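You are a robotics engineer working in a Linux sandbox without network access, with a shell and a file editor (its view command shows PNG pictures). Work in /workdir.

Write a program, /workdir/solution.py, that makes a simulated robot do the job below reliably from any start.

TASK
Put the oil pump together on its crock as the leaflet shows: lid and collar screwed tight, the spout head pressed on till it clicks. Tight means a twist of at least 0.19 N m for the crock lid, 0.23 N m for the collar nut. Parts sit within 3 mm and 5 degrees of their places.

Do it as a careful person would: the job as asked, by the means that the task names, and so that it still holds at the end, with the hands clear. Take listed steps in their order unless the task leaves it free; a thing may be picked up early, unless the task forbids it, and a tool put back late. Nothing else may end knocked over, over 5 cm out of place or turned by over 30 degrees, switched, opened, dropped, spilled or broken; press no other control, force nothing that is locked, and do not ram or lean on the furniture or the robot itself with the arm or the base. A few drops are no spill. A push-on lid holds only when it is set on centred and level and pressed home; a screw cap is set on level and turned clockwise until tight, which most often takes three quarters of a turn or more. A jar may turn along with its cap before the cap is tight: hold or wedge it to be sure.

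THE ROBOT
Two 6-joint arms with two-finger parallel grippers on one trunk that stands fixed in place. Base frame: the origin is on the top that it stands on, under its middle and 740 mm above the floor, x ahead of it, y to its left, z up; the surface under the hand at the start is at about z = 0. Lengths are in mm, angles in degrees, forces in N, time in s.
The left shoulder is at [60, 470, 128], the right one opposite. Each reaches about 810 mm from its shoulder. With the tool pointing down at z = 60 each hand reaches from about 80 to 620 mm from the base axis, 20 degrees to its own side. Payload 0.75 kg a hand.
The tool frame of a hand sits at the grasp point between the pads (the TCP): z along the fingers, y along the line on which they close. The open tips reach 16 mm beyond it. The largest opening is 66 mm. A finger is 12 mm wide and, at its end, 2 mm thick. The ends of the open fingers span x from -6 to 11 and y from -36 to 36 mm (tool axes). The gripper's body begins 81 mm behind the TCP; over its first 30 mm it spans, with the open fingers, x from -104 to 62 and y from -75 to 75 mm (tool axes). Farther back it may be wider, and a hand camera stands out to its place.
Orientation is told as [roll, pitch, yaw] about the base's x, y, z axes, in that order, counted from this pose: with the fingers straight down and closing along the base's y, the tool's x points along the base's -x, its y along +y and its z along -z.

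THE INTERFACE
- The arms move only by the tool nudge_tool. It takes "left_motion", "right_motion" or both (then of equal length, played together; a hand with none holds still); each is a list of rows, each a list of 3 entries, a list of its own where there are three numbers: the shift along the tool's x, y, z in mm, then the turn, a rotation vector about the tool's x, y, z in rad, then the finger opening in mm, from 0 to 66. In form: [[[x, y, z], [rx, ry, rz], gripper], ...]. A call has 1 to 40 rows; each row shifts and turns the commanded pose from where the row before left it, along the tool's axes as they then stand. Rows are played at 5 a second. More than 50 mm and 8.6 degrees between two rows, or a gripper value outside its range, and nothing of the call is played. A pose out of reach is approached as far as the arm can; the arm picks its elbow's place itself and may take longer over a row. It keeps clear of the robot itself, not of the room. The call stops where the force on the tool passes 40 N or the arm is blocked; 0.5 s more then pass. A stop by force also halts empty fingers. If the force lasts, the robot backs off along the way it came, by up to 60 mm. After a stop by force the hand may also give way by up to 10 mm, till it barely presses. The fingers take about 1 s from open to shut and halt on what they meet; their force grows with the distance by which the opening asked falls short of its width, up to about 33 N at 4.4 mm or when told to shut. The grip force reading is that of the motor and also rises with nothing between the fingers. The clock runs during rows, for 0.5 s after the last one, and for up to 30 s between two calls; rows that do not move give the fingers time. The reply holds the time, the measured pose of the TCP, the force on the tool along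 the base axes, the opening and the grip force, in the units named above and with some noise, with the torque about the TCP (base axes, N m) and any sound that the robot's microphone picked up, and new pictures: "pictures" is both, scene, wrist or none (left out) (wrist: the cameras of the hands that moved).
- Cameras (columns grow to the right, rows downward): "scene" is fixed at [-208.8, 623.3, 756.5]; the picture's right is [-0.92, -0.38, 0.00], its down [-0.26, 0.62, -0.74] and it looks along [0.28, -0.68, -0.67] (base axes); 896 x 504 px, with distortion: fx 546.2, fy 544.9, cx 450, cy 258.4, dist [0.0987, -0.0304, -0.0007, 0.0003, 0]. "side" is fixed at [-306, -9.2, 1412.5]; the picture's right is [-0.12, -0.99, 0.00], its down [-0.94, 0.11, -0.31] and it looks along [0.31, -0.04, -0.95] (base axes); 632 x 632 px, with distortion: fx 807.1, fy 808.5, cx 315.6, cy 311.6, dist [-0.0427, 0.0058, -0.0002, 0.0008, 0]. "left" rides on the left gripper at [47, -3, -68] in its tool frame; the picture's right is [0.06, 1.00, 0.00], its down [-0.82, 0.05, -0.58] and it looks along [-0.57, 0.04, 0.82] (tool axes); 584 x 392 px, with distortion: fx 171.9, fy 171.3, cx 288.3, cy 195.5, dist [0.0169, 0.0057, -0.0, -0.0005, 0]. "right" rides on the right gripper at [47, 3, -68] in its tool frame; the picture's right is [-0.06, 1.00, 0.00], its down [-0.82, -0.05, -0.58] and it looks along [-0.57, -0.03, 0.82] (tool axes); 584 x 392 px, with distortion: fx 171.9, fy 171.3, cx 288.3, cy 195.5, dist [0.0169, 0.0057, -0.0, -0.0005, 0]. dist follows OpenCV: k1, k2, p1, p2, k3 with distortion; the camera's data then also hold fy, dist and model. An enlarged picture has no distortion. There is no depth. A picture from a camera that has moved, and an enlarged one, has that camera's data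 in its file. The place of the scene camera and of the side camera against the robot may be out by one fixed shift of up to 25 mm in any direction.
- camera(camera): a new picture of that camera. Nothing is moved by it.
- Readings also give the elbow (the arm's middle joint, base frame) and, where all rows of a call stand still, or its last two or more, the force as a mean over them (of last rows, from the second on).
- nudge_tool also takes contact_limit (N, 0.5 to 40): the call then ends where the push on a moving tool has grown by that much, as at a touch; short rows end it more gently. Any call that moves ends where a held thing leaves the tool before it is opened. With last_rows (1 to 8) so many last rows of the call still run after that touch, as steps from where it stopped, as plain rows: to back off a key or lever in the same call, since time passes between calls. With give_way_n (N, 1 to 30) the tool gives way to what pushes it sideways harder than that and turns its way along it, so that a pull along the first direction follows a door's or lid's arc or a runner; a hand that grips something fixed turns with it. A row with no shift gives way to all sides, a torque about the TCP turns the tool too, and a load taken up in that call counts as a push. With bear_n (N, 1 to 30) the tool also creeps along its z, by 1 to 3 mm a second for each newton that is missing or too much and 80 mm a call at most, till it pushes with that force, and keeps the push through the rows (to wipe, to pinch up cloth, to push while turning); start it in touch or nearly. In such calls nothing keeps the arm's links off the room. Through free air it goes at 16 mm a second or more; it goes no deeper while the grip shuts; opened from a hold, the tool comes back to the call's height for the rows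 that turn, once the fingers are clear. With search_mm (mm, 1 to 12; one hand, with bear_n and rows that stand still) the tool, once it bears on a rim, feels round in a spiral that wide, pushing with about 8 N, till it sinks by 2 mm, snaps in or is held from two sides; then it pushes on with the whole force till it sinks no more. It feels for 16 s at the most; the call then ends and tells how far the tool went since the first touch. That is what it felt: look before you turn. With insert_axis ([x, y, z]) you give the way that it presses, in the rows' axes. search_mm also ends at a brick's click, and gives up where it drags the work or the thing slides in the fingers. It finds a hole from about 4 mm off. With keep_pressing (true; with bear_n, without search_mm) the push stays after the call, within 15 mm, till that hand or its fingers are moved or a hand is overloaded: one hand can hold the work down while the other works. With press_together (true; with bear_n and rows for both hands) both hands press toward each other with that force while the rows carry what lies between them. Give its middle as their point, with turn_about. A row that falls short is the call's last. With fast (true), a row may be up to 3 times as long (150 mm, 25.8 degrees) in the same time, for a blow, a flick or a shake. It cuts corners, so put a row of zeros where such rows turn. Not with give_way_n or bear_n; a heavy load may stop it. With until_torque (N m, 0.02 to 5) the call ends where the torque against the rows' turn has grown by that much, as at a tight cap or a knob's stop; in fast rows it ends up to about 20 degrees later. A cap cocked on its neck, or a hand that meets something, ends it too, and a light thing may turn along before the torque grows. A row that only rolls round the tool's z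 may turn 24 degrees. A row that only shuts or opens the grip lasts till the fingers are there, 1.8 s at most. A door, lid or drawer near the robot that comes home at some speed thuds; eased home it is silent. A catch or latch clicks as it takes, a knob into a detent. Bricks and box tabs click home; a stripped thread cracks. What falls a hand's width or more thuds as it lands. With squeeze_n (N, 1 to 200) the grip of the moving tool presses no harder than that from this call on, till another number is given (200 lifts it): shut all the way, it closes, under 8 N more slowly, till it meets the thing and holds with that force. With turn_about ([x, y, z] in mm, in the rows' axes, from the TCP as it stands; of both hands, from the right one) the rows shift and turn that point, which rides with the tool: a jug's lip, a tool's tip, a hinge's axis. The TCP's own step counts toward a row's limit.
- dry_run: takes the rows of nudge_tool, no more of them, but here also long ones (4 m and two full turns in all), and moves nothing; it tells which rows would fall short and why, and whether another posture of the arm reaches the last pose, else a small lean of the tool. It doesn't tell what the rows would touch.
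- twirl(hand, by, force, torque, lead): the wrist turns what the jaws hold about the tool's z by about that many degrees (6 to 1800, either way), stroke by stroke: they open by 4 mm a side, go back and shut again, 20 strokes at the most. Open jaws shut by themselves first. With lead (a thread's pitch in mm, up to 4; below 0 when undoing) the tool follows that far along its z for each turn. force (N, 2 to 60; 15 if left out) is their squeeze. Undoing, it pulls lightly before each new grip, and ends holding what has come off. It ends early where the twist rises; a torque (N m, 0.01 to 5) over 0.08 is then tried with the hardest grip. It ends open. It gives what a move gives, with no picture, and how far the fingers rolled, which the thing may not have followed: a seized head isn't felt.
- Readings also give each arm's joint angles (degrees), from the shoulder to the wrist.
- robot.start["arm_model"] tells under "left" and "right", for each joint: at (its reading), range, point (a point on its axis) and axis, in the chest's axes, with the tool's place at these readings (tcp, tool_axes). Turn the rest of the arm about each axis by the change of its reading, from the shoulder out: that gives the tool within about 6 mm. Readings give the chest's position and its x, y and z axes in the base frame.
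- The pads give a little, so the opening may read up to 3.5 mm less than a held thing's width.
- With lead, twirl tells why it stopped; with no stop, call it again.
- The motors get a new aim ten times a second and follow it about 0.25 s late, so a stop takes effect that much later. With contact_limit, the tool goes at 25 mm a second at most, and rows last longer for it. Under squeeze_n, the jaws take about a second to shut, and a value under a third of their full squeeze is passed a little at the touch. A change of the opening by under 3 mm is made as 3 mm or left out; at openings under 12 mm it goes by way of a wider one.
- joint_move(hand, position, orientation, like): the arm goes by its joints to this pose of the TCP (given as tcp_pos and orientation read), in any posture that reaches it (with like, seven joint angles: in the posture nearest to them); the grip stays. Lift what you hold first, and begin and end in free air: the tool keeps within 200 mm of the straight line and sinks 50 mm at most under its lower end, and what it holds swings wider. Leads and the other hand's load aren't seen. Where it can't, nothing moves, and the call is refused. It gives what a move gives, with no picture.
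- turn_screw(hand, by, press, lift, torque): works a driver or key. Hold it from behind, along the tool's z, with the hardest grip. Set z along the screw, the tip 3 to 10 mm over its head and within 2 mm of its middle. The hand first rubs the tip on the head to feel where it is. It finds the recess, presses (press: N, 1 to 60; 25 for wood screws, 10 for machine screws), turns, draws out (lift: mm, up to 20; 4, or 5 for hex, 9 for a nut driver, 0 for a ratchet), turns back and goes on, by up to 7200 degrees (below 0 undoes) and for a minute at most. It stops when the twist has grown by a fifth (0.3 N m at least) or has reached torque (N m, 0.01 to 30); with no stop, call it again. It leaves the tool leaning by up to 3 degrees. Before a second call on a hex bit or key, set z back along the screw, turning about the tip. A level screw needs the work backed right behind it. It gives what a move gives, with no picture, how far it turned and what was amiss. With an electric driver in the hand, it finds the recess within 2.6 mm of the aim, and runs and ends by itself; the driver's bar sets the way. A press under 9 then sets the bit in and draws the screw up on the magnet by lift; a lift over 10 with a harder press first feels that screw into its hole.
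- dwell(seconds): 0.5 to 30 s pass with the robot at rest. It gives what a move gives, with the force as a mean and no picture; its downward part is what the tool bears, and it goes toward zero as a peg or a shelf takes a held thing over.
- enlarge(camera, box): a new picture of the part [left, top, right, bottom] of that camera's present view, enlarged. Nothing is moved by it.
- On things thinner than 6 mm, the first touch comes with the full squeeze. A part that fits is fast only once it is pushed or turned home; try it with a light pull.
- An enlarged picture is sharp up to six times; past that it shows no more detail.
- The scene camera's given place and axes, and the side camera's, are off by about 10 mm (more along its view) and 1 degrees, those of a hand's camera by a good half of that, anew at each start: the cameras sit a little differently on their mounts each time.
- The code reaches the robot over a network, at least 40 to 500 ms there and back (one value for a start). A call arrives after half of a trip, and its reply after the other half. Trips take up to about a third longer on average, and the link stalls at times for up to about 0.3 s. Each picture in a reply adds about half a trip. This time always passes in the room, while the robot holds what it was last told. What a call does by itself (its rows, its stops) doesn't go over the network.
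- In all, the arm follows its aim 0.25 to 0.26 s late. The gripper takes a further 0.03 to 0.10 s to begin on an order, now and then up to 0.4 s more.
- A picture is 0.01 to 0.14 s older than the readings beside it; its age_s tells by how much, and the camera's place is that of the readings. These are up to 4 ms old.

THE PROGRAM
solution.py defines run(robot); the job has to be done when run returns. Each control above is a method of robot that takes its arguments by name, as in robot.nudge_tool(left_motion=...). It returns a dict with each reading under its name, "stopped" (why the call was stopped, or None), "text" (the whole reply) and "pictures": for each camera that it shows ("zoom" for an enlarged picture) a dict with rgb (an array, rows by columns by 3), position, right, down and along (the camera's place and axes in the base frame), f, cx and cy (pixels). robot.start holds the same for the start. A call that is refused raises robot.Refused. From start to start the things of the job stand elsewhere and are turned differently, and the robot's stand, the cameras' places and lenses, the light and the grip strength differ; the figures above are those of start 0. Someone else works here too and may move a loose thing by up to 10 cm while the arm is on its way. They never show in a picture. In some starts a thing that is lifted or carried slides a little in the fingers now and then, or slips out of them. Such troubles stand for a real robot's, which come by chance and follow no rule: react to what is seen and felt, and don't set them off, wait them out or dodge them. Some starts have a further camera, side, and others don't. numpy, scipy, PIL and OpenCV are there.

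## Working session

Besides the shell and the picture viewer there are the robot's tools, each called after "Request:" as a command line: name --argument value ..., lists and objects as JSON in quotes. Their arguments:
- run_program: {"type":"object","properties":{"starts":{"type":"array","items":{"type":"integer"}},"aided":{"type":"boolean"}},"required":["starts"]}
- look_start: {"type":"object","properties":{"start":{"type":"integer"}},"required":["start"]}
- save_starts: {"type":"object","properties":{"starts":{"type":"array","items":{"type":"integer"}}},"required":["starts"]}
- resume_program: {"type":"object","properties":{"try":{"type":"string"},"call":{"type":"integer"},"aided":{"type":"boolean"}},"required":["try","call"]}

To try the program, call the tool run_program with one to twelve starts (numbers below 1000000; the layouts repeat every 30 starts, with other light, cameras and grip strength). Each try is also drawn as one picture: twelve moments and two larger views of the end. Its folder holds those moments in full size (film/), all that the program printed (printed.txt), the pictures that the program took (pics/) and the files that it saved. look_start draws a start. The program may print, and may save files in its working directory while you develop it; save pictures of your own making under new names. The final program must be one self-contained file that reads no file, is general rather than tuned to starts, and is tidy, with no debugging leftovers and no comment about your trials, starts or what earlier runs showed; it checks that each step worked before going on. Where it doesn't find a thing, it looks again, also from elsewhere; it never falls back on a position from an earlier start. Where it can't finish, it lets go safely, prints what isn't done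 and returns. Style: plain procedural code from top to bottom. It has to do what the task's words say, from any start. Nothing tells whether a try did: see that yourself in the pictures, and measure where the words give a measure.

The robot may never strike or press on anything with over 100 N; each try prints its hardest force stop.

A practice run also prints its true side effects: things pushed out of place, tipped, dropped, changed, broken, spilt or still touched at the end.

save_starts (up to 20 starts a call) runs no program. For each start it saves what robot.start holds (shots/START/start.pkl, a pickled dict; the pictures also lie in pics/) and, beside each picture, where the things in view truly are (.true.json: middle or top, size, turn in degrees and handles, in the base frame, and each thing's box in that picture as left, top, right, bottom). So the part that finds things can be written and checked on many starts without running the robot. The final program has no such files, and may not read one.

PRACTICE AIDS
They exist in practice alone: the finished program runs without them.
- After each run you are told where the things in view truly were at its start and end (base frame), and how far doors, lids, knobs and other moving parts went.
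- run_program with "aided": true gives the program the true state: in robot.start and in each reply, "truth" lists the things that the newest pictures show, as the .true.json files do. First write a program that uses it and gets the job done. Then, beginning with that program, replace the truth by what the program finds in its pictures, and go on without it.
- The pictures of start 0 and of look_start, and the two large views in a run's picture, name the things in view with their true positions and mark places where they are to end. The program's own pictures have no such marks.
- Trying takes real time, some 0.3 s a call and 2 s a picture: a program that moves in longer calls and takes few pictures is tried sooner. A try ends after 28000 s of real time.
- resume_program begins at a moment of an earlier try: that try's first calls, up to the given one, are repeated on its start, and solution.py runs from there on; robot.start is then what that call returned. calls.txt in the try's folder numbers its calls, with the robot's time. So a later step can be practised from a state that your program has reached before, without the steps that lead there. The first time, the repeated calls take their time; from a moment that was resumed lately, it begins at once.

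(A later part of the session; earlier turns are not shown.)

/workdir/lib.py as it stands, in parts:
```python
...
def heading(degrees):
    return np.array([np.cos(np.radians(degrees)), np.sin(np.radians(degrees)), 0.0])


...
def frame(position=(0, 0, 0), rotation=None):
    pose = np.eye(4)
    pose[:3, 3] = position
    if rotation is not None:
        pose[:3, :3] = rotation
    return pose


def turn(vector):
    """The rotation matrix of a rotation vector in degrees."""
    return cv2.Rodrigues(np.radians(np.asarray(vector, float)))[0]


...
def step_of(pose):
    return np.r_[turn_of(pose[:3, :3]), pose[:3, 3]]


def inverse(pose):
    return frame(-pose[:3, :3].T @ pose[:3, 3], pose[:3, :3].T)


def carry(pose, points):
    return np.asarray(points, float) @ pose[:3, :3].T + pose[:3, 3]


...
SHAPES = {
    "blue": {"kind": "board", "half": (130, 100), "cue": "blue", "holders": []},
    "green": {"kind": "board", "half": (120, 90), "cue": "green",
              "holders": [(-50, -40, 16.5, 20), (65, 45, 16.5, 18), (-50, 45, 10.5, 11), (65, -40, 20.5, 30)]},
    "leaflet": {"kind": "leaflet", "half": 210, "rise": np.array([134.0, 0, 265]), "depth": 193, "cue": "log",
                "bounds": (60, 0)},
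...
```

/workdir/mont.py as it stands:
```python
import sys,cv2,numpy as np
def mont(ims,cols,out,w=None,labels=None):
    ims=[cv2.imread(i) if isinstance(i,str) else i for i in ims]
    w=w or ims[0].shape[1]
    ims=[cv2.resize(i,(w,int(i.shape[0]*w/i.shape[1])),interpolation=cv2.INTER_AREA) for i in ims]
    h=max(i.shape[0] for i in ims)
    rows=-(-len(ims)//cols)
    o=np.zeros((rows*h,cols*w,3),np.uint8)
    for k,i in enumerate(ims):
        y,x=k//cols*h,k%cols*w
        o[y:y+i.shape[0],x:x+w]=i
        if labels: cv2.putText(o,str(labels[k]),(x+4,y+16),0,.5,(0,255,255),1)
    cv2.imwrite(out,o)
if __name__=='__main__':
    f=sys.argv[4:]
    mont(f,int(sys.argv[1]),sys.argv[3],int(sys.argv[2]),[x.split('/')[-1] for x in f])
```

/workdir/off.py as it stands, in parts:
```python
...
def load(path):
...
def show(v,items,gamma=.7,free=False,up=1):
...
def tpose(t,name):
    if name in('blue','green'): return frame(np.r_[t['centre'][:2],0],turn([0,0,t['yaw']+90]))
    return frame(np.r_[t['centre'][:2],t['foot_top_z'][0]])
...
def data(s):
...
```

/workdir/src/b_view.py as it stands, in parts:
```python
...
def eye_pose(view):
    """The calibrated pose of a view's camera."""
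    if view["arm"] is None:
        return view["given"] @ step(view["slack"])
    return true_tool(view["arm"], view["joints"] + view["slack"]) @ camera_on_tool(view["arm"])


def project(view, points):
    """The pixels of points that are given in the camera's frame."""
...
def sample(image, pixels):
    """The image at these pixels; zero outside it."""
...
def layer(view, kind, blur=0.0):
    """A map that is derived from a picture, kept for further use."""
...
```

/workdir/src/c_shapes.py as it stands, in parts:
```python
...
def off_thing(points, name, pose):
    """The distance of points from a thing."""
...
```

```bash
cd /workdir; cat src/e_move.py dev.py t.py build.py; cat off.py
```

```text
# ---------------------------------------------------------------- moving the arms

FRICTION = np.array([0.08, 0.45, 0.14, 0.05, 0.06, 0.08])
RELUCTANCE = np.array([0.5, 1.0, 0.5, 0.5, 0.5, 0.1])


def act(world, control, **arguments):
    """Calls one of the robot's controls and notes the readings that it gives."""
    reply = getattr(world["robot"], control)(**arguments)
    for arm in world["arms"].values():
        note_readings(arm, reply)
    return reply


def reading_for(arm, pose, near=None):
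    """The joint readings at which the tool truly has this pose."""
    return joints_for(arm, pose, near) - arm["offsets"]


def row(move, grip):
    return [move[:3, 3].tolist(), np.radians(turn_of(move[:3, :3])).tolist(), float(np.clip(grip, 0, 66))]


def pause(grip, count):
    return [row(np.eye(4), grip)] * count


def rows_through(arm, goals, pace):
    """Rows along straight lines through these true poses, turning the way that the joints allow."""
    rows, joints, here = [], arm["joints"], arm["read"]
    for goal in goals:
        final = reading_for(arm, goal)
        begin, end = here[:3, 3], arm_points(arm, final)[2][:3, 3]
        turns = [arm_points(arm, joints + share * (final - joints))[2][:3, :3] for share in np.linspace(0, 1, 9)]
        sweep = 8 * max(np.linalg.norm(turn_of(a.T @ b)) for a, b in zip(turns, turns[1:]))
        count = int(max(np.linalg.norm(end - begin) / pace, sweep / 8)) + 1
        for share in np.arange(1, count + 1) / count:
            pose = frame(begin + share * (end - begin), arm_points(arm, joints + share * (final - joints))[2][:3, :3])
            rows.append(row(inverse(here) @ pose, arm["grip"]))
            here = pose
        arm["lag"] = np.clip(arm["lag"] + final - joints, -FRICTION, FRICTION)
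        joints = final
    return rows


def play(world, rows, **options):
    """Plays rows for one hand or both, in as many calls as it takes; ends at the first stop."""
    count = max(map(len, rows.values()))
    rows = {hand: own + pause(world["arms"][hand]["grip"], count - len(own)) for hand, own in rows.items()}
    for first in range(0, count, 40):
        reply = act(world, "nudge_tool", pictures="none", **options,
                    **{hand + "_motion": own[first:first + 40] for hand, own in rows.items()})
        if reply["stopped"]:
            break
    return reply


def move(world, arm, *goals, pace=35, **options):
    return play(world, {arm["name"]: rows_through(arm, goals, pace) + pause(arm["grip"], 1)}, **options)


def jog(world, arm, change, **options):
    """Turns the joints by a little; each joint's aim is first taken through its band of friction."""
    lag = np.where(np.abs(change) > 0.04, np.sign(change) * FRICTION, 0.7 * arm["lag"])
    aim, before = change + lag - arm["lag"], arm["joints"]
    reply = play(world, {arm["name"]: [row(inverse(arm["read"]) @ arm_points(arm, before + aim)[2], arm["grip"])]
                         + pause(arm["grip"], 1)}, **options)
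    moved = arm["joints"] - before
    arm["lag"] = np.where(np.abs(moved) > 0.15, np.sign(moved) * FRICTION, np.clip(lag + change - moved, -FRICTION, FRICTION))
    return reply


def miss(arm, goal, held, joints=None):
    """How far a frame that rides with the tool is from its goal: a turn and a shift, in the goal's axes."""
    return step_of(inverse(goal) @ true_tool(arm, joints) @ held)


def correction(arm, goal, held, slack):
    """The small change of the joints that best takes a frame on the tool to its goal."""
    error = miss(arm, goal, held)
    slopes = np.array([miss(arm, goal, held, arm["joints"] + 0.01 * axis) - error for axis in np.eye(6)]).T * 100
    scaled = np.vstack([slopes / slack[:, None], np.diag(RELUCTANCE)])
    return -np.linalg.lstsq(scaled, np.r_[error / slack, np.zeros(6)], rcond=None)[0]


def settle(world, arm, goal, held=np.eye(4), across=0.5, along=1.5, tries=10):
    """Creeps up on a goal until it is met within so many mm across and along the goal's z."""
    slack = np.array([0.5, 0.5, 1.0, 0.15, 0.15, along / 2])
    for count in range(tries):
        error = miss(arm, goal, held)
        if np.hypot(*error[3:5]) < across * (1 + count / tries) and abs(error[5]) < along and np.abs(error[:3]).max() < 1.5:
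            return True
        if jog(world, arm, correction(arm, goal, held, slack))["stopped"]:
            break
    return False


def set_grip(world, arm, opening, **options):
    arm["grip"] = opening
    return play(world, {arm["name"]: pause(opening, 2)}, **options)


def look(world, arm, box):
    reply = world["robot"].enlarge(camera=arm["name"], box=[int(round(edge)) for edge in box])
    return make_view(reply["pictures"]["zoom"], arm)


def look_at(world, arm, points):
    """An enlarged picture from a hand's camera that holds these points of the room."""
    lens = arm["lens"]
    pixels = project(lens, carry(inverse(true_tool(arm) @ camera_on_tool(arm)), points))
    low, high = np.clip([pixels.min(0), pixels.max(0)], 0, lens["size"])
    size = lens["size"] * np.clip(((high - low) / lens["size"]).max(), 1 / 6, 1)
    corner = np.clip((low + high - size) / 2, 0, lens["size"] - size)
    return look(world, arm, np.r_[corner, corner + size])


SURVEY = [((260, 180, 300), (0, 0, -45)), ((190, 260, 290), (0, 0, 0)), ((250, 370, 300), (0, 0, -60)),
          ((170, 330, 270), (0, 0, -90)), ((120, 220, 260), (0, 0, -150)), ((40, 230, 300), (0, 0, -100)),
          ((60, 190, 310), (0, 0, -20)), ((160, 220, 250), (25, 0, -45)), ((170, 170, 250), (0, -20, 0)),
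          ((170, 200, 250), (0, 0, -90)), ((170, 200, 250), (0, 20, -60))]
WIDE = (120, 0, 464, 230)


def mirrored(arm, position, angles):
    """A pose that is given for the left hand, for either hand."""
    side = arm["side"]
    rotation = Rotation.from_euler("xyz", np.multiply(angles, [side, 1, side]), degrees=True).as_matrix()
    return frame(np.multiply(position, [1, side, 1]), rotation @ turn([0, 180, 0]))


def survey(world):
    """Takes both hands over their sides of the table; returns the pictures."""
    arms, views = world["arms"].values(), []
    play(world, {arm["name"]: rows_through(arm, [mirrored(arm, (260, 200, 290), (0, 0, 0))], 35) for arm in arms})
    for position, angles in SURVEY:
        play(world, {arm["name"]: rows_through(arm, [mirrored(arm, position, angles)], 35) + pause(66, 2) for arm in arms})
        views += [look(world, arm, WIDE) for arm in arms]
    return views
import sys,pickle,time,os
sys.path.insert(0,'/workdir')
from lib import *
np.set_printoptions(suppress=True,linewidth=200,precision=2)
NAMES={'crock lid':'lid','collar nut':'collar','spout head':'spout','pump barrel':'barrel','valve ball':'ball','pump spring':'spring','piston rod':'rod','stoneware crock':'crock','blue drying board':'blue','green drying board':'green'}
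class Spy:
    """records every call, keeps the newest truth"""
    def __init__(s,robot):
        s.robot=robot; s.start=robot.start; s.Refused=robot.Refused; s.log=[('start',{},robot.start)]; s.T={}; s.eat(robot.start); s.scene=(robot.start.get('pictures') or {}).get('scene')
    def eat(s,r):
        for t in r.get('truth',[]) or []: s.T[NAMES.get(t['name'],t['name'])]=t
    def __getattr__(s,n):
        f=getattr(s.robot,n)
        def g(**k):
            r=f(**k); s.log.append((n,k,r)); s.eat(r); return r
        return g
    def save(s): pickle.dump(s.log,open('log.pkl','wb'))
def tpose(t,name):
    if name in('blue','green'): return frame(np.r_[t['centre'][:2],0],turn([0,0,t['yaw']+90]))
    return frame(np.r_[t['centre'][:2],t['foot_top_z'][0]])
def begin(robot):
    spy=Spy(robot); world={'robot':spy,'arms':{h:make_arm(robot.start,h) for h in SIDE},'things':{}}
    V=survey(world); calibrate(world,V); world['views']=V
    return spy,world
def keep(world,name='world.pkl'):
    pickle.dump({'arms':world['arms'],'things':world['things'],'T':world['robot'].T,'scene':world['robot'].scene,'n':len(world['robot'].log)-1},open(name,'wb'))
def again(robot,path):
    d=pickle.load(open(path,'rb')); spy=Spy(robot); spy.T={**d['T'],**spy.T}; spy.scene=d['scene']
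    world={'robot':spy,'arms':d['arms'],'things':d['things']}
    if 'left_tcp_pos' in robot.start:
        for a in world['arms'].values(): note_readings(a,robot.start)
    return spy,world
def say(tag,arm,r=None):
    p=true_tool(arm); h=arm['name']
    print(tag,p[:3,3].round(1),'tilt',p[:2,2].round(3),'j6',arm['joints'][5].round(1),'F',arm['force'],'M',r and r[h+'_torque'],'w',arm['width'],r and r['stopped'],r and r['clock'])
def draw(v,items,gamma=.7,up=1):
    im=(255*(np.clip(np.exp(v['log'])-15,0,255)/255)**gamma).astype(np.uint8)[...,::-1].copy()
    if up!=1: im=cv2.resize(im,None,fx=up,fy=up,interpolation=cv2.INTER_CUBIC)
    for n,pose in items:
        A=inverse(eye_pose(v))@pose; eye=inverse(A)[:3,3]
        P=outline(SHAPES[n],eye,max(.5,7/up*np.linalg.norm(eye)/v['focal'][0]))[0]; L=carry(A,P)
        for u in (project(v,L[L[:,2]>10])+.5)*up-.5:
            if np.abs(u).max()<5000: cv2.circle(im,tuple(np.round(u*16).astype(int)),12,(255,0,255),-1,cv2.LINE_AA,4)
    return im
SHOTS=[]
def shot(v,items,tag=''):
    im=draw(v,items); cv2.putText(im,tag,(4,16),0,.5,(0,0,255),1); SHOTS.append(im)
def sheet(name='sheet.png',cols=3):
    from mont import mont
    if SHOTS: mont(SHOTS,cols,name,584)
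def natural(arm,p): return bearing(np.asarray(p)-arm['shoulder'])
def wpose(w,name):
    """truth pose carried into the calibrated frame by the nearest board"""
    T=w['robot'].T; b='blue' if T[name]['centre'][1]>0 else 'green'
    d=w['things'][b]@inverse(tpose(T[b],b))
    if abs(d[0,0]-1)>.1: d=w['things'][b]@frame(rotation=turn([0,0,180]))@inverse(tpose(T[b],b))
    return frame(carry(d,tpose(T[name],name)[:3,3]))
LEVEL=[.01,.01,.01,6,6,1.5]
def tr(spy,*names):
    for n in names:
        t=spy.T[n]; print('  truth',n,t['centre'],'yaw',t['yaw'],'tilt',t['tilt'],t['foot_top_z'],{k:v for k,v in t.items() if k not in('name','centre','yaw','tilt','foot_top_z','size','box')})
def pick(w,a,name,z,yaw=None,x=1.0,opening=66,squeeze=200,above=55,z0=None,sd=None):
    P=wpose(w,name)
    if z0 is not None: P[2,3]=z0
    p=P[:3,3]; yaw=natural(a,p) if yaw is None else yaw
    G=tool_down(p+[0,0,z],yaw); a['grip']=opening
    move(w,a,shifted(G,[0,0,250-G[2,3]]),shifted(G,[0,0,above]))
    v=look_at(w,a,around(name,P,10)); P,sup=refit([v],name,P,sd or LEVEL,[6,4,2,1,.5]); shot(v,[(name,P)],name); print('seen',name,P[:3,3],sup)
    G=tool_down(P[:3,3]+[0,0,z],yaw)@frame([-x,0,0]); n=len(w['robot'].log)
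    move(w,a,shifted(G,[0,0,25])); ok=settle(w,a,shifted(G,[0,0,20]),across=1.5,along=4)
    move(w,a,shifted(G,[0,0,4]),pace=10); ok=settle(w,a,G,across=.8,along=1); print('settled',ok,len(w['robot'].log)-n,miss(a,G,np.eye(4)))
    r=set_grip(w,a,0,squeeze_n=squeeze); r=set_grip(w,a,0); say('gripped',a,r); print(r[a['name']+'_grasp_force'])
    H=inverse(true_tool(a))@P
    r=move(w,a,shifted(G,[0,0,40]),pace=15); say('lifted',a,r)
    return H
def inhand(w,a,name,H,v=None,sd=(2,2,.01,2,2,2)):
    v=v or look_at(w,a,around(name,true_tool(a)@H,8)); T=true_tool(a,v['joints'])
    P,sup=refit([v],name,T@H,sd,[4,3,2,1,.5]); H2=inverse(T)@P; print('in hand',name,step_of(inverse(H)@H2),H2[:3,3],sup); shot(v,[(name,P)],'held '+name); return H2
def observe(w,a,at,zoom=70):
    v=look_at(w,a,np.asarray(at)+zoom*np.vstack([np.eye(3),-np.eye(3)])); return v
def park(w,a): move(w,a,mirrored(a,(200,300,260),(0,0,-60)))
def peek(w,at,z=4):
    """scene zoom for my own eyes, also refreshes truth"""
    spy=w['robot']; p=spy.scene; v=make_view(p); u=project(v,carry(inverse(v['given']),np.array(at,float))); W,H=896/z,504/z
    x,y=np.clip(u[0]-W/2,0,896-W),np.clip(u[1]-H/2,0,504-H)
    r=spy.enlarge(camera='scene',box=[int(x),int(y),int(x+W),int(y+H)]); SHOTS.append(r['pictures']['zoom']['rgb'][...,::-1].copy())
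def upright(R): return turn_onto(R[:,2],UP)@R
def short(r): return ' | '.join(l for l in r['text'].split('\n') if not l.startswith(('left_','right_','chest','clock')))
def lower(w,a,goal,H,n,dz=2.5,quit=3.5):
    out=[]
    for i in range(n):
        goal=shifted(goal,[0,0,-dz]); r=jog(w,a,correction(a,goal,H,np.array([0.5,0.5,1,.15,.15,.4]))); m=miss(a,goal,H); out.append([round(goal[2,3],1),*m[3:].round(1).tolist(),float(a['force'][2])])
        if m[5]>quit or r['stopped']: break
    print(' lower',str(out).replace('np.float64','').replace(',','')); return goal
def target(w,a,name,P,sd=LEVEL,hiders=()):
    v=look_at(w,a,around(name,P,10)); P,sup=refit([v],name,P,sd,[4,2,1,.5],hiders); print('target',name,step_of(P),sup); shot(v,[(name,P)]); return P
def bring(w,a,H,at,yaw,tol=.5):
    goal=frame(at,upright((tool_down(at,yaw)@H)[:3,:3]))
    move(w,a,shifted(goal,[0,0,25])@inverse(H),shifted(goal,[0,0,3])@inverse(H),pace=20)
    n=len(w['robot'].log); print('settle',settle(w,a,goal,H,across=tol,along=2),len(w['robot'].log)-n,miss(a,goal,H)); return goal
from off import *
import sys
for s in map(int,sys.argv[1:]):
    w,views,T=data(s); t=time.time(); out=[]; M={'left':{},'right':{},'both':{}}; ims=[]
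    for n,h in [('leaflet','both'),('crock','left'),('lid','left'),('collar','left'),('spout','left'),('barrel','right'),('rod','right'),('spring','right'),('ball','right')]:
        V=[v for v in views if h in('both',v['arm']['name'])]
        lo,hi={'left':((-70,-100),(380,460)),'right':((-70,-500),(380,60)),'both':((230,-200),(430,200))}[h]
        sc,P=search(w,V,n,lo,hi,M[h]); w['things'][n]=P; tc=np.array(T[n if n!='leaflet' else 'oil pump leaflet']['centre'])
        c=carry(P,{'spout':[30,0,16.5],'leaflet':[96,0,133]}.get(n,middle_of(n)[:3,3]))
        oth=[x for x,Q in w['debug'] if np.linalg.norm(Q[:3,3]-P[:3,3])>5 or (n in('spout','barrel','rod') and angle(Q[:3,2],P[:3,2])>15)]
        out.append('%s %.2f/%.2f %s t%d/%d'%(n[:3],sc,max(oth),str((c-tc).round().astype(int).tolist()).replace(' ',''),angle(P[:3,2],UP),T[n]['tilt'] if n in T else 0))
    print(s,' | '.join(out),round(time.time()-t),flush=True)
    pickle.dump(w['things'],open(f'v/things{s}.pkl','wb'))
import glob
open('/workdir/lib.py','w').write(''.join(open(f).read() for f in sorted(glob.glob('/workdir/src/*.py'))))
import pickle,time
from lib import *
from mont import mont
np.set_printoptions(suppress=True,linewidth=200,precision=2)
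NAMES={'crock lid':'lid','collar nut':'collar','spout head':'spout','pump barrel':'barrel','valve ball':'ball','pump spring':'spring','piston rod':'rod','stoneware crock':'crock','blue drying board':'blue','green drying board':'green'}
def load(path):
    log=pickle.load(open(path,'rb')); st=log[0][1]
    arms={h:make_arm(st,h) for h in SIDE}; views=[]; T={}
    for tag,r in log:
        for t in r.get('truth',[]): T[NAMES.get(t['name'],t['name'])]=t
        if 'left_tcp_pos' in r:
            for a in arms.values(): note_readings(a,r)
        z=(r.get('pictures') or {}).get('zoom')
        if z is not None:
            h=min(arms,key=lambda h:np.linalg.norm(arms[h]['read'][:3,3]-z['position']))
            v=make_view(z,arms[h]); v['tag']=NAMES.get(tag[5:],'zoom'); views.append(v)
    return st,arms,views,T
def show(v,items,gamma=.7,free=False,up=1):
    im=(255*(np.clip(np.exp(v['log'])-15,0,255)/255)**gamma).astype(np.uint8)[...,::-1].copy()
    if free: im[layer(v,'free')<.5,2]=160
    if up!=1: im=cv2.resize(im,None,fx=up,fy=up,interpolation=cv2.INTER_CUBIC)
    for sh,pose in items:
        A=inverse(eye_pose(v))@pose; eye=inverse(A)[:3,3]
        P=outline(sh,eye,max(.5,6/up*np.linalg.norm(eye)/v['focal'][0]))[0]
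        L=carry(A,P)
        for u in (project(v,L[L[:,2]>10])+.5)*up-.5:
            if np.abs(u).max()<5000: cv2.circle(im,tuple(np.round(u*16).astype(int)),12,(255,0,255),-1,cv2.LINE_AA,4)
    return im
def tpose(t,name):
    if name in('blue','green'): return frame(np.r_[t['centre'][:2],0],turn([0,0,t['yaw']+90]))
    return frame(np.r_[t['centre'][:2],t['foot_top_z'][0]])
def free_fit(v,items,reaches,sd=(1,1,1,4,4,4),about=None):
    """free correction of one view against known things; returns camera pose"""
    E=v.get('E',eye_pose(v)); c=frame(about) if about is not None else frame(E[:3,3]+200*E[:3,2])
    def place(x):
        place.E=c@step(x)@inverse(c)@E; e=inverse(place.E); return [e@p for s,p in items]
    x,sup=fit_edges([(v,s,()) for s,p in items],place,sd,reaches)
    v['E']=place.E; return x,sup
def pin(v):
    w=dict(v); w['maps']=dict(v['maps']); w['maps'][('free',0.0)]=layer(v,'free'); w['arm']=None; w['given']=v.get('E',eye_pose(v)); w['slack']=np.zeros(6); return w
def rzmap(items,shape,rr,zz):
    acc=np.zeros((len(zz),len(rr)));cnt=acc+1e-6
    a=np.linspace(0,2*np.pi,72,endpoint=False);c,s=np.cos(a),np.sin(a)
    for v,pose in items:
        A=inverse(v['E'])@pose; eye=inverse(A)[:3,3]; img=layer(v,'log',.8); fr=layer(v,'free')
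        Rr,Z=np.meshgrid(rr,zz); P=np.stack([Rr[...,None]*c,Rr[...,None]*s,Z[...,None]+0*c],-1)
        u=project(v,carry(A,P)); t=unit(project(v,carry(A,P+.1*np.c_[-s,c,0*c]))-u); n=np.stack([-t[...,1],t[...,0]],-1)
        g=np.linalg.norm(sample(img,u+.5*n)-sample(img,u-.5*n),axis=-1); ok=sample(fr,u)>.99
        acc+=(g**2/(g**2+.04**2)*ok).sum(-1); cnt+=ok.sum(-1)
    return acc/cnt
def rzshow(m,shape,rr,zz,k):
    im=cv2.applyColorMap((255*np.clip((m-np.percentile(m,5))/(m.max()-np.percentile(m,5)),0,1)).astype(np.uint8),cv2.COLORMAP_INFERNO)
    d=rr[1]-rr[0]; im=cv2.resize(im,None,fx=k*d,fy=k*d,interpolation=cv2.INTER_LINEAR)[::-1].copy()
    f=lambda r,z:(int((r-rr[0]+d/2)*k),int((zz[-1]+d/2-z)*k))
    pr=shape['profile']
    for p,q in zip(pr[:-1],pr[1:]): cv2.line(im,f(*p),f(*q),(0,255,0),1)
    for r in range(int(rr[0]),int(rr[-1])+1):
        if r%5==0: cv2.putText(im,str(r),(f(r,0)[0]-8,im.shape[0]-10),0,.4,(255,255,255)); cv2.line(im,(f(r,0)[0],im.shape[0]-7),(f(r,0)[0],im.shape[0]),(255,255,255))
    for z in range(int(zz[0]),int(zz[-1])+1):
        if z%5==0: cv2.putText(im,str(z),(8,f(0,z)[1]+4),0,.4,(255,255,255)); cv2.line(im,(0,f(0,z)[1]),(7,f(0,z)[1]),(255,255,255))
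    return im
def refit_profile(items,shape,fixed,reach=1.0,prior=.5):
    """joint fit of poses and profile; items (view,pose); fixed: list of (vertex,0|1)"""
    pr=shape['profile'].copy(); n=len(pr); S=np.eye(2*n)/prior**2; b=np.zeros(2*n); rec=[]
    for i,j in fixed: S[2*i+j,2*i+j]+=1e9
    cnt=np.zeros((n,2))
    for v,pose in items:
        e=edge_profiles(v,shape,inverse(v['E'])@pose,reach)
        if e is None: continue
        d,w=nearest_edges(e,np.zeros(len(e['points'])),e['spread']*.6); w0=w.copy(); w=w/e['noise']**2
        P=e['points']; r=np.hypot(P[:,0],P[:,1]); J=e['jacobian']; Jr=(J[:,3]*P[:,0]+J[:,4]*P[:,1])/r; Jz=J[:,5]
        B=np.zeros((len(P),2*n))
        for k in range(len(P)):
            q=np.array([r[k],P[k,2]]); dv=np.linalg.norm(pr-q,axis=1)
            if dv.min()<1e-4: i=dv.argmin(); B[k,2*i:2*i+2]=Jr[k],Jz[k]; cnt[i]+=w0[k],1
            else:
                sg=pr[1:]-pr[:-1]; t=np.clip(((q-pr[:-1])*sg).sum(1)/(sg*sg).sum(1),0,1); i=np.linalg.norm(pr[:-1]+t[:,None]*sg-q,axis=1).argmin()
                B[k,2*i]=Jr[k]*(1-t[i]);B[k,2*i+2]=Jr[k]*t[i]
        H=(J.T*w)@J+np.diag(1/np.array([.15,.15,.01,1,1,1])**2); C=(J.T*w)@B; g=(J.T*w)@d; Hi=np.linalg.inv(H)
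        S+=(B.T*w)@B-C.T@Hi@C; b+=(B.T*w)@d-C.T@Hi@g; rec.append((v,pose,Hi,C,g))
    x=np.linalg.solve(S,b)
    for v,pose,Hi,C,g in rec: v['E']=pose@inverse(step(Hi@(g-C@x)))@inverse(pose)@v['E']
    return lathe(pr+x.reshape(-1,2),shape['faint']),cnt[:,0]/np.maximum(cnt[:,1],1)
def load2(path):
    log=pickle.load(open(path,'rb')); st=log[0][2]
    arms={h:make_arm(st,h) for h in SIDE}; views=[]; T={}
    for n,k,r in log:
        for t in r.get('truth',[]) or []: T[NAMES.get(t['name'],t['name'])]=t
        if 'left_tcp_pos' in r:
            for a in arms.values(): note_readings(a,r)
        if n=='enlarge' and k['camera'] in arms: views.append(make_view(r['pictures']['zoom'],arms[k['camera']]))
    return st,arms,views,T
SS=[0,2,3,4,5,6,9,12,14,15,17,19]
def data(s):
    import os
    st,arms,views,T=load2(f'runs/018_start{s}/log.pkl'); w={'arms':arms,'things':{}}; f=f'v/cal{s}.pkl'
    if not os.path.exists(f):
        calibrate(w,views); pickle.dump(({h:(a['offsets'],a['mount_error']) for h,a in arms.items()},w['things'],[v['slack'] for v in views]),open(f,'wb'))
    c,w['things'],sl=pickle.load(open(f,'rb'))
    for h in c: arms[h]['offsets'],arms[h]['mount_error']=c[h]
    for v,x in zip(views,sl): v['slack']=x; v['maps']={}
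    return w,views,T
```

```bash
cd /workdir; sed -i 's/max(oth)/max(oth,default=0)/' t.py; python build.py; (timeout 550 python t.py 0 2 3 4 5 6 > v/o1.txt 2>&1 &) ; timeout 550 python t.py 9 12 14 15 17 19 > v/o2.txt 2>&1; sleep 10; cat v/o1.txt v/o2.txt; cat v/spout_try.py
```

```text
0 lea 1.02/1.00 [6,-2,5] t0/0 | cro 0.43/0.37 [51,193,0] t0/0 | lid 0.40/0.00 [-226,-5,-19] t25/0 | col 0.00/0.00 [-23,-155,-5] t0/13 | spo 1.18/0.69 [1,-3,0] t0/0 | bar 0.84/0.51 [6,-6,1] t0/0 | rod 1.01/0.48 [7,-5,0] t0/0 | spr 0.85/0.60 [7,-3,0] t0/0 | bal 0.59/0.55 [5,0,0] t0/40 21
2 lea 1.01/0.93 [2,5,6] t0/0 | cro 0.47/0.40 [25,160,0] t0/0 | lid 0.42/0.00 [-198,39,-17] t15/0 | col 0.00/0.00 [-23,-164,-5] t0/13 | spo 1.18/0.67 [3,-3,-1] t0/0 | bar 0.94/0.29 [-1,7,1] t0/0 | rod 1.06/0.47 [-1,7,0] t0/0 | spr 0.87/0.56 [0,7,0] t0/0 | bal 0.74/0.54 [0,6,0] t0/0 21
3 lea 0.99/0.98 [5,-2,5] t0/0 | cro 0.59/0.40 [4,-2,1] t0/0 | lid 0.92/0.31 [5,-2,1] t0/0 | col 0.78/0.33 [4,-1,1] t1/0 | spo 1.13/0.69 [5,1,0] t12/13 | bar 0.81/0.51 [1,-5,1] t0/0 | rod 1.01/0.39 [1,-5,0] t0/0 | spr 0.81/0.15 [3,-6,0] t0/0 | bal 0.53/0.50 [-1,-3,0] t0/0 19
4 lea 1.09/0.95 [-5,-8,6] t0/0 | cro 0.43/0.37 [36,173,0] t0/0 | lid 0.44/0.42 [-136,-3,-15] t31/0 | col 0.00/0.00 [-112,-138,-8] t0/0 | spo 1.16/0.66 [0,-4,0] t0/0 | bar 1.02/0.53 [-10,1,0] t0/0 | rod 1.12/0.29 [-9,3,0] t0/0 | spr 0.86/0.56 [-6,4,0] t89/90 | bal 0.58/0.53 [-8,7,0] t0/0 20
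5 lea 0.93/0.87 [1,-1,5] t0/0 | cro 0.44/0.37 [39,242,0] t0/0 | lid 0.32/0.00 [40,-102,-4] t22/0 | col 0.35/0.00 [-265,307,-11] t6/13 | spo 1.19/0.68 [2,0,0] t0/0 | bar 0.87/0.45 [1,-2,0] t0/0 | rod 1.12/0.61 [1,-2,0] t0/0 | spr 0.88/0.51 [2,-1,-1] t0/0 | bal 0.61/0.55 [282,-299,0] t0/0 24
6 lea 1.06/1.04 [6,-6,5] t0/0 | cro 0.70/0.42 [6,-2,0] t0/0 | lid 1.06/0.00 [6,-1,1] t8/9 | col 1.02/0.35 [7,-1,0] t0/0 | spo 1.19/0.78 [8,-1,-1] t0/0 | bar 0.94/0.64 [4,-3,0] t90/90 | rod 1.10/0.37 [4,-4,0] t0/0 | spr 0.84/0.41 [5,-3,0] t90/90 | bal 0.90/0.58 [6,-3,0] t0/0 27
9 lea 0.93/0.92 [-2,6,6] t0/0 | cro 0.42/0.33 [24,225,0] t0/0 | lid 0.41/0.41 [-119,-35,-13] t37/0 | col 0.00/0.00 [-108,-164,-8] t0/0 | spo 1.17/0.94 [-2,1,0] t25/25 | bar 0.91/0.50 [-3,-1,0] t0/0 | rod 1.09/0.55 [-4,-1,0] t0/0 | spr 0.84/0.44 [-4,0,0] t88/90 | bal 0.50/0.45 [-1,2,0] t0/0 21
12 lea 1.05/1.03 [7,-5,5] t0/0 | cro 0.47/0.40 [28,169,0] t0/0 | lid 0.43/0.40 [-122,72,-14] t43/0 | col 0.50/0.00 [-121,-295,-7] t3/0 | spo 1.21/0.69 [4,1,0] t0/0 | bar 0.79/0.71 [12,-2,2] t85/90 | rod 1.07/0.49 [8,-2,0] t0/0 | spr 0.91/0.55 [8,-1,0] t0/0 | bal 0.82/0.58 [8,-2,0] t0/0 21
14 lea 1.02/0.99 [5,-1,5] t0/0 | cro 0.43/0.33 [-10,170,0] t0/0 | lid 0.43/0.31 [-134,45,-15] t23/0 | col 0.00/0.00 [-41,-167,-8] t0/0 | spo 1.16/0.66 [4,4,-1] t0/0 | bar 0.94/0.63 [4,0,0] t0/0 | rod 1.11/0.31 [4,0,0] t0/0 | spr 0.65/0.25 [-9,1,6] t75/90 | bal 0.67/0.62 [4,0,0] t0/0 19
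15 lea 1.01/0.98 [-1,-7,5] t0/0 | cro 0.43/0.38 [17,200,0] t0/0 | lid 0.42/0.00 [-182,10,-15] t17/0 | col 0.32/0.00 [-46,-264,-7] t10/15 | spo 1.02/0.68 [0,0,0] t78/79 | bar 0.94/0.49 [-4,-5,0] t0/0 | rod 1.08/0.53 [-4,-3,0] t0/0 | spr 0.94/0.54 [-3,-4,0] t0/0 | bal 0.65/0.62 [188,-318,-8] t0/0 20
17 lea 1.04/1.04 [1,-7,6] t0/0 | cro 0.38/0.35 [50,192,0] t0/0 | lid 0.40/0.36 [-113,-10,-16] t37/0 | col 0.00/0.00 [-138,-148,-8] t0/0 | spo 1.16/0.65 [5,-1,0] t0/0 | bar 0.95/0.49 [-3,-5,-1] t87/87 | rod 1.14/0.52 [-2,-3,0] t0/0 | spr 0.52/0.19 [-290,186,14] t0/90 | bal 0.68/0.59 [-3,0,0] t0/0 23
19 lea 0.99/0.84 [8,3,6] t0/0 | cro 0.42/0.35 [26,251,0] t0/0 | lid 0.37/0.37 [-134,-77,-19] t37/0 | col 0.00/0.00 [-89,-148,-8] t0/0 | spo 1.15/0.68 [2,2,0] t0/0 | bar 0.86/0.50 [11,0,1] t0/0 | rod 0.99/0.27 [10,-1,0] t0/0 | spr 0.73/0.25 [9,2,-1] t0/0 | bal 0.61/0.53 [6,2,0] t0/0 26
import sys; sys.path.insert(0,'/workdir')
from dev import *
def run(robot):
    spy,w=again(robot,'/workdir/runs/017_start1/w9.pkl'); L,R=w['arms']['left'],w['arms']['right']
    try:
        P=true_tool(L)@L['H']; c=np.r_[P[:2,3],0]; yaw=natural(L,c)
        move(w,L,tool_down(c+[0,0,240],0)); move(w,L,tool_down(c+[0,0,222],0))
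        Rd=target(w,L,'rod',frame(c+[0,0,105]),[1,1,.01,3,3,1],[('collar',frame(c+[0,0,132]))]); top=carry(Rd,[0,0,95]); print('top',top)
        target(w,L,'collar',frame(c+[0,0,132]),[.01,.01,.01,3,3,1],[('rod',Rd)])
        V=[]; move(w,L,tool_down(c+[0,0,260],0))
        for p,y in (((60,250,200),-100),((30,260,160),-140)):
            move(w,L,tool_down(p,y)); V.append(look(w,L,WIDE))
        sc,P=candidates(V,'spout',(-70,200),(200,400),1)[0]; P,sup=refit(V,'spout',P,[10,10,10,5,5,5],[8,6,4,3,2,1]); print(sc,sup,step_of(P))
        P=frame([41.63,318.45,6.22],turn([21.24,-22.39,-148.81])); best=None
        for spin,lean in ((0,0),(180,0),(40,0),(-40,0),(140,0),(220,0),(0,20),(0,-20),(180,20),(180,-20)):
            g=tool_down([0,0,24],spin,lean)@frame([-2,0,0]); G=P@g
            rows=rows_through(dict(L),[G@frame([0,0,-70]),G],35)
            r=robot.dry_run(left_motion=rows); print(spin,lean,joints_for(L,G).round(),len(rows),[k for k in r],r['text'][:330])
            if best is None and 'short' not in r['text']: best=g
        if best is None: return
        g=best; G=P@g
        move(w,L,G@frame([0,0,-70]),G@frame([0,0,-45]))
        P=target(w,L,'spout',P,[2,2,2,2,2,2]); G=P@g
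        move(w,L,G@frame([0,0,-5]),pace=12); print(settle(w,L,G,across=.8,along=1))
        set_grip(w,L,0,squeeze_n=200); r=set_grip(w,L,0); say('gripped',L,r); H=inverse(true_tool(L))@P
        move(w,L,shifted(G,[0,0,60]),tool_down((100,200,280),0)); H=inhand(w,L,'spout',H,sd=(2,2,2,2,2,2))
        goal=frame(top+[0,0,6],turn([0,0,180]))
        move(w,L,shifted(goal,[0,0,30])@inverse(H),shifted(goal,[0,0,3])@inverse(H),pace=20); print(settle(w,L,goal,H))
        v=look_at(w,L,around('spout',true_tool(L)@H,8)); shot(v,[('spout',true_tool(L)@H),('rod',Rd)])
        L['H']=H; L['goal']=goal; keep(w,'w10.pkl'); print('KEPT',len(spy.log)-1)
        goal=lower(w,L,goal,H,12); peek(w,c+[0,0,190]); tr(spy,'rod','spout')
        keep(w,'w11.pkl'); print('KEPT',len(spy.log)-1)
        for b in (8,12,16,20,25,30):
            r=play(w,{'left':pause(0,8)},bear_n=b); say('bear %d'%b,L,r); print(short(r))
            if 'click' in r['text']: break
        peek(w,c+[0,0,190]); tr(spy,'rod','spout','crock'); inhand(w,L,'spout',H)
    finally: spy.save(); sheet(cols=4)
```

View /workdir/start0/pics/000_scene.png

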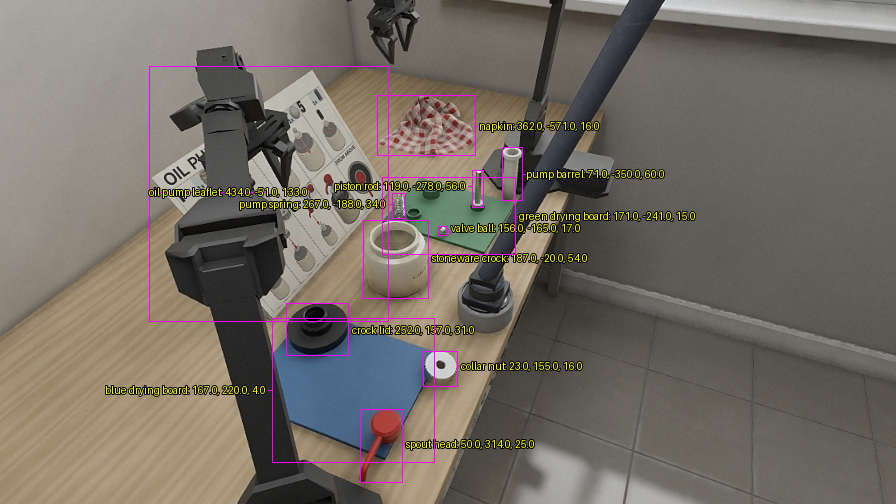

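```bash
cd /workdir; cat > t2.py <<'EOF'
from off import *
# colours of things in survey views (log rgb), at true-ish poses
import sys
for s in [0,2,3,5,9,12,15,17,19]:
    w,views,T=data(s); out=[]
    def wp(n):
        b='blue' if T[n]['centre'][1]>-30 else 'green'
        d=w['things'][b]@inverse(tpose(T[b],b))
        if abs(d[0,0]-1)>.1: d=w['things'][b]@frame(rotation=turn([0,0,180]))@inverse(tpose(T[b],b))
        return carry(d,T[n]['centre']),('left' if b=='blue' else 'right')
    for n,pts in [('crock',[52*heading(a)+[0,0,37] for a in range(0,360,30)]),('lid',[38*heading(a)+[0,0,-5] for a in range(0,360,30)]),('collar',[16*heading(a)+[0,0,11] for a in range(0,360,30)]),('barrel',[[0,0,0],[0,0,5]]),('ball',[[0,0,0],[0,0,3],[3,0,0],[-3,0,0]]),('blue',[[0,0,4]]),('green',[[0,0,-7]])]:
        c,h=wp(n); P=c+np.array(pts,float); vals=[]
        for v in views:
            if v['arm']['name']!=h: continue
            L=carry(inverse(eye_pose(v)),P); u=project(v,L); ok=(sample(layer(v,'free'),u)>.99)&(L[:,2]>20)
            vals+=list(sample(v['log'],u)[ok])
        m=np.median(vals,0); out.append('%s %.2f %.2f %.2f'%(n[:3],m.mean(),m[0]-m[2],2*m[1]-m[0]-m[2]))
    print(s,' | '.join(out))
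w,views,T=data(0)
mont([show(v,[]) for v in views if v['arm']['name']=='left'],4,'v/a.png',400)
EOF
python t2.py
```

```text
0 cro 5.33 0.14 0.06 | lid 4.44 0.04 -0.00 | col 5.23 0.05 0.02 | bar 5.00 0.28 0.04 | bal 5.22 0.16 -0.02 | blu 4.91 -0.44 0.03 | gre 4.84 0.06 0.49
2 cro 5.08 0.15 0.06 | lid 4.20 -0.03 0.02 | col 4.89 0.00 0.02 | bar 5.21 0.06 0.07 | bal 5.19 0.03 0.04 | blu 4.79 -0.52 0.04 | gre 4.92 -0.10 0.56
3 cro 5.24 0.23 0.02 | lid 4.41 0.12 -0.03 | col 5.45 0.10 -0.01 | bar 4.99 0.21 0.12 | bal 5.22 0.06 0.01 | blu 4.84 -0.41 0.04 | gre 4.77 0.01 0.55
5 cro 5.24 0.19 0.04 | lid 4.54 0.08 -0.01 | col 5.26 0.02 0.00 | bar 4.96 0.04 0.09 | bal 5.27 -0.07 0.01 | blu 4.78 -0.38 -0.02 | gre 4.84 -0.15 0.52
9 cro 5.20 0.16 0.04 | lid 4.44 0.04 -0.01 | col 5.16 0.05 -0.00 | bar 5.20 -0.05 0.13 | bal 5.31 -0.10 0.07 | blu 4.75 -0.41 0.00 | gre 4.91 -0.19 0.59
12 cro 5.02 0.20 0.09 | lid 4.26 0.03 0.02 | col 5.16 0.05 0.05 | bar 5.45 0.01 -0.01 | bal 5.29 0.00 -0.01 | blu 4.88 -0.44 0.04 | gre 4.99 -0.12 0.48
15 cro 5.28 0.20 0.04 | lid 4.49 0.07 -0.01 | col 5.16 0.07 0.01 | bar 4.90 0.16 0.15 | bal 5.14 0.04 0.01 | blu 4.95 -0.43 0.02 | gre 4.85 -0.04 0.64
17 cro 5.46 0.14 0.05 | lid 4.68 0.01 0.01 | col 5.54 0.04 0.01 | bar 5.42 0.01 -0.01 | bal 5.28 0.01 -0.01 | blu 5.23 -0.47 0.07 | gre 4.99 -0.11 0.51
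19 cro 5.15 0.09 0.06 | lid 4.46 -0.04 -0.02 | col 5.31 -0.01 0.01 | bar 4.92 0.12 0.16 | bal 5.14 0.01 0.01 | blu 4.92 -0.52 0.05 | gre 4.89 -0.08 0.62
```

View /workdir/v/a.png

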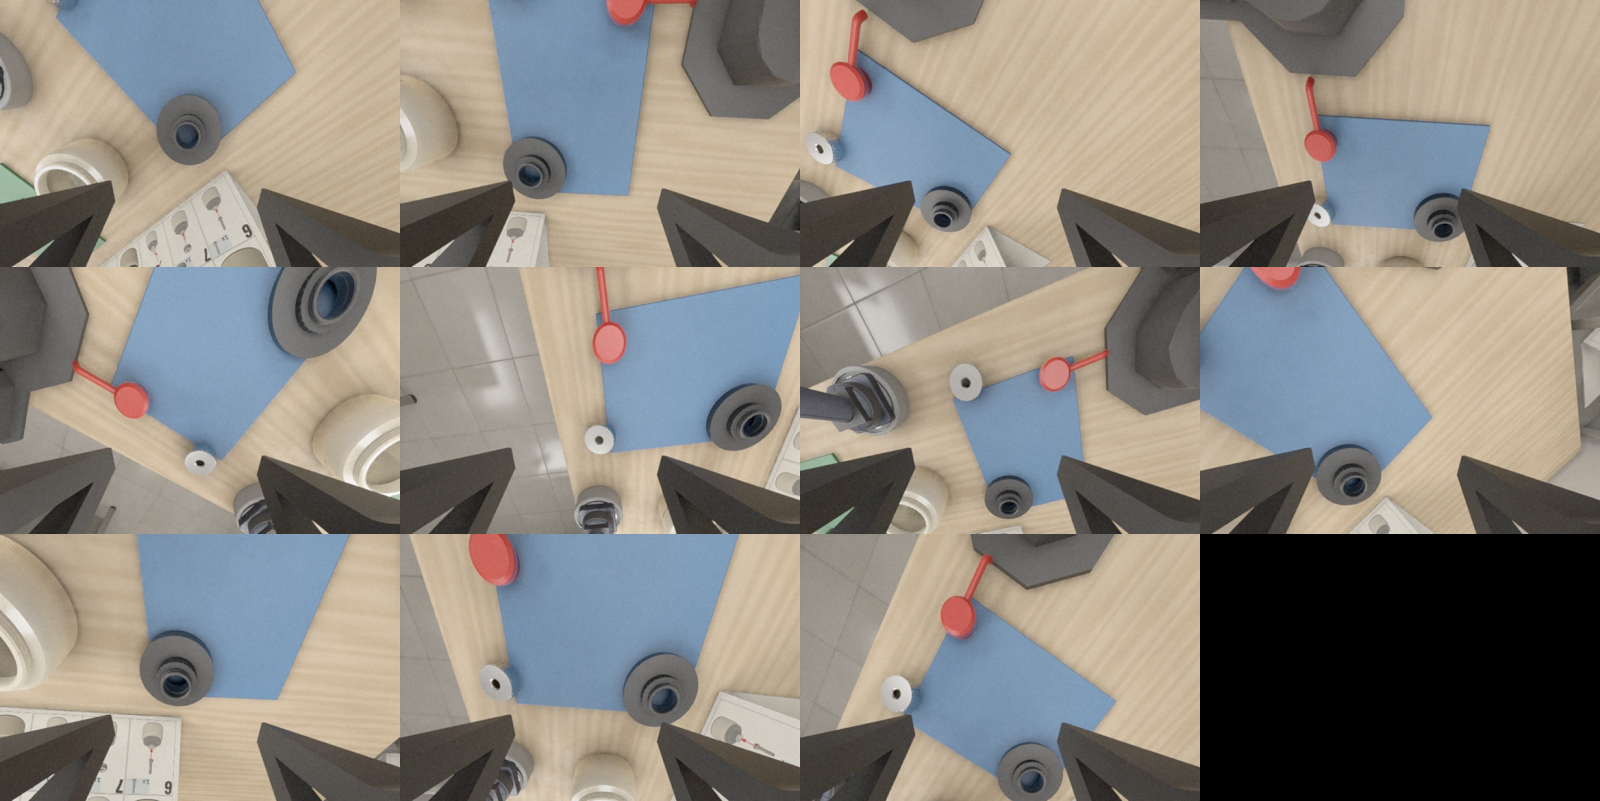

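```bash
cd /workdir; cat > t2.py <<'EOF'
from off import *
ims=[]
for s in [14,17]:
    w,views,T=data(s); th=pickle.load(open(f'v/things{s}.pkl','rb'))
    d=w['things']['green']@inverse(tpose(T['green'],'green'))
    if abs(d[0,0]-1)>.1: d=w['things']['green']@frame(rotation=turn([0,0,180]))@inverse(tpose(T['green'],'green'))
    c=carry(d,T['spring']['centre']); print(T['spring'],c,T['oil pump leaflet'],step_of(th['leaflet']),off_thing(c,'leaflet',th['leaflet']))
    k=0
    for v in views:
        if v['arm']['name']!='right': continue
        u=project(v,carry(inverse(eye_pose(v)),c))
        if sample(layer(v,'free'),u[None])[0]>.9 and k<6:
            im=cv2.copyMakeBorder(show(v,[(SHAPES['leaflet'],th['leaflet'])],up=2),200,200,200,200,0); x,y=(2*u+200).astype(int); ims.append(im[y-130:y+130,x-130:x+130]); k+=1
mont(ims,6,'v/a.png',260)
EOF
python t2.py
```

```text
{'name': 'pump spring', 'centre': [324.0, -202.0, 12.0], 'size': [24.0, 24.0, 52.0], 'yaw': -95.0, 'tilt': 90, 'foot_top_z': [-4.0, 28.0]} [ 328.27 -202.07   12.  ] {'name': 'oil pump leaflet', 'centre': [445.0, -79.0, 133.0], 'size': [420.0, 193.0, 265.0], 'yaw': -85.0, 'tilt': 0, 'foot_top_z': [0.0, 265.0]} [  0.01   0.     4.92 354.04 -88.17   5.14] 34.740394597584995
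{'name': 'pump spring', 'centre': [309.0, -131.0, 11.0], 'size': [24.0, 24.0, 52.0], 'yaw': 151.0, 'tilt': 90, 'foot_top_z': [-3.0, 26.0]} [ 309.15 -136.1    11.  ] {'name': 'oil pump leaflet', 'centre': [434.0, -16.0, 133.0], 'size': [420.0, 193.0, 265.0], 'yaw': -91.0, 'tilt': 0, 'foot_top_z': [0.0, 265.0]} [  0.01   0.    -1.21 338.81 -21.45   6.21] 26.46499239874846
```

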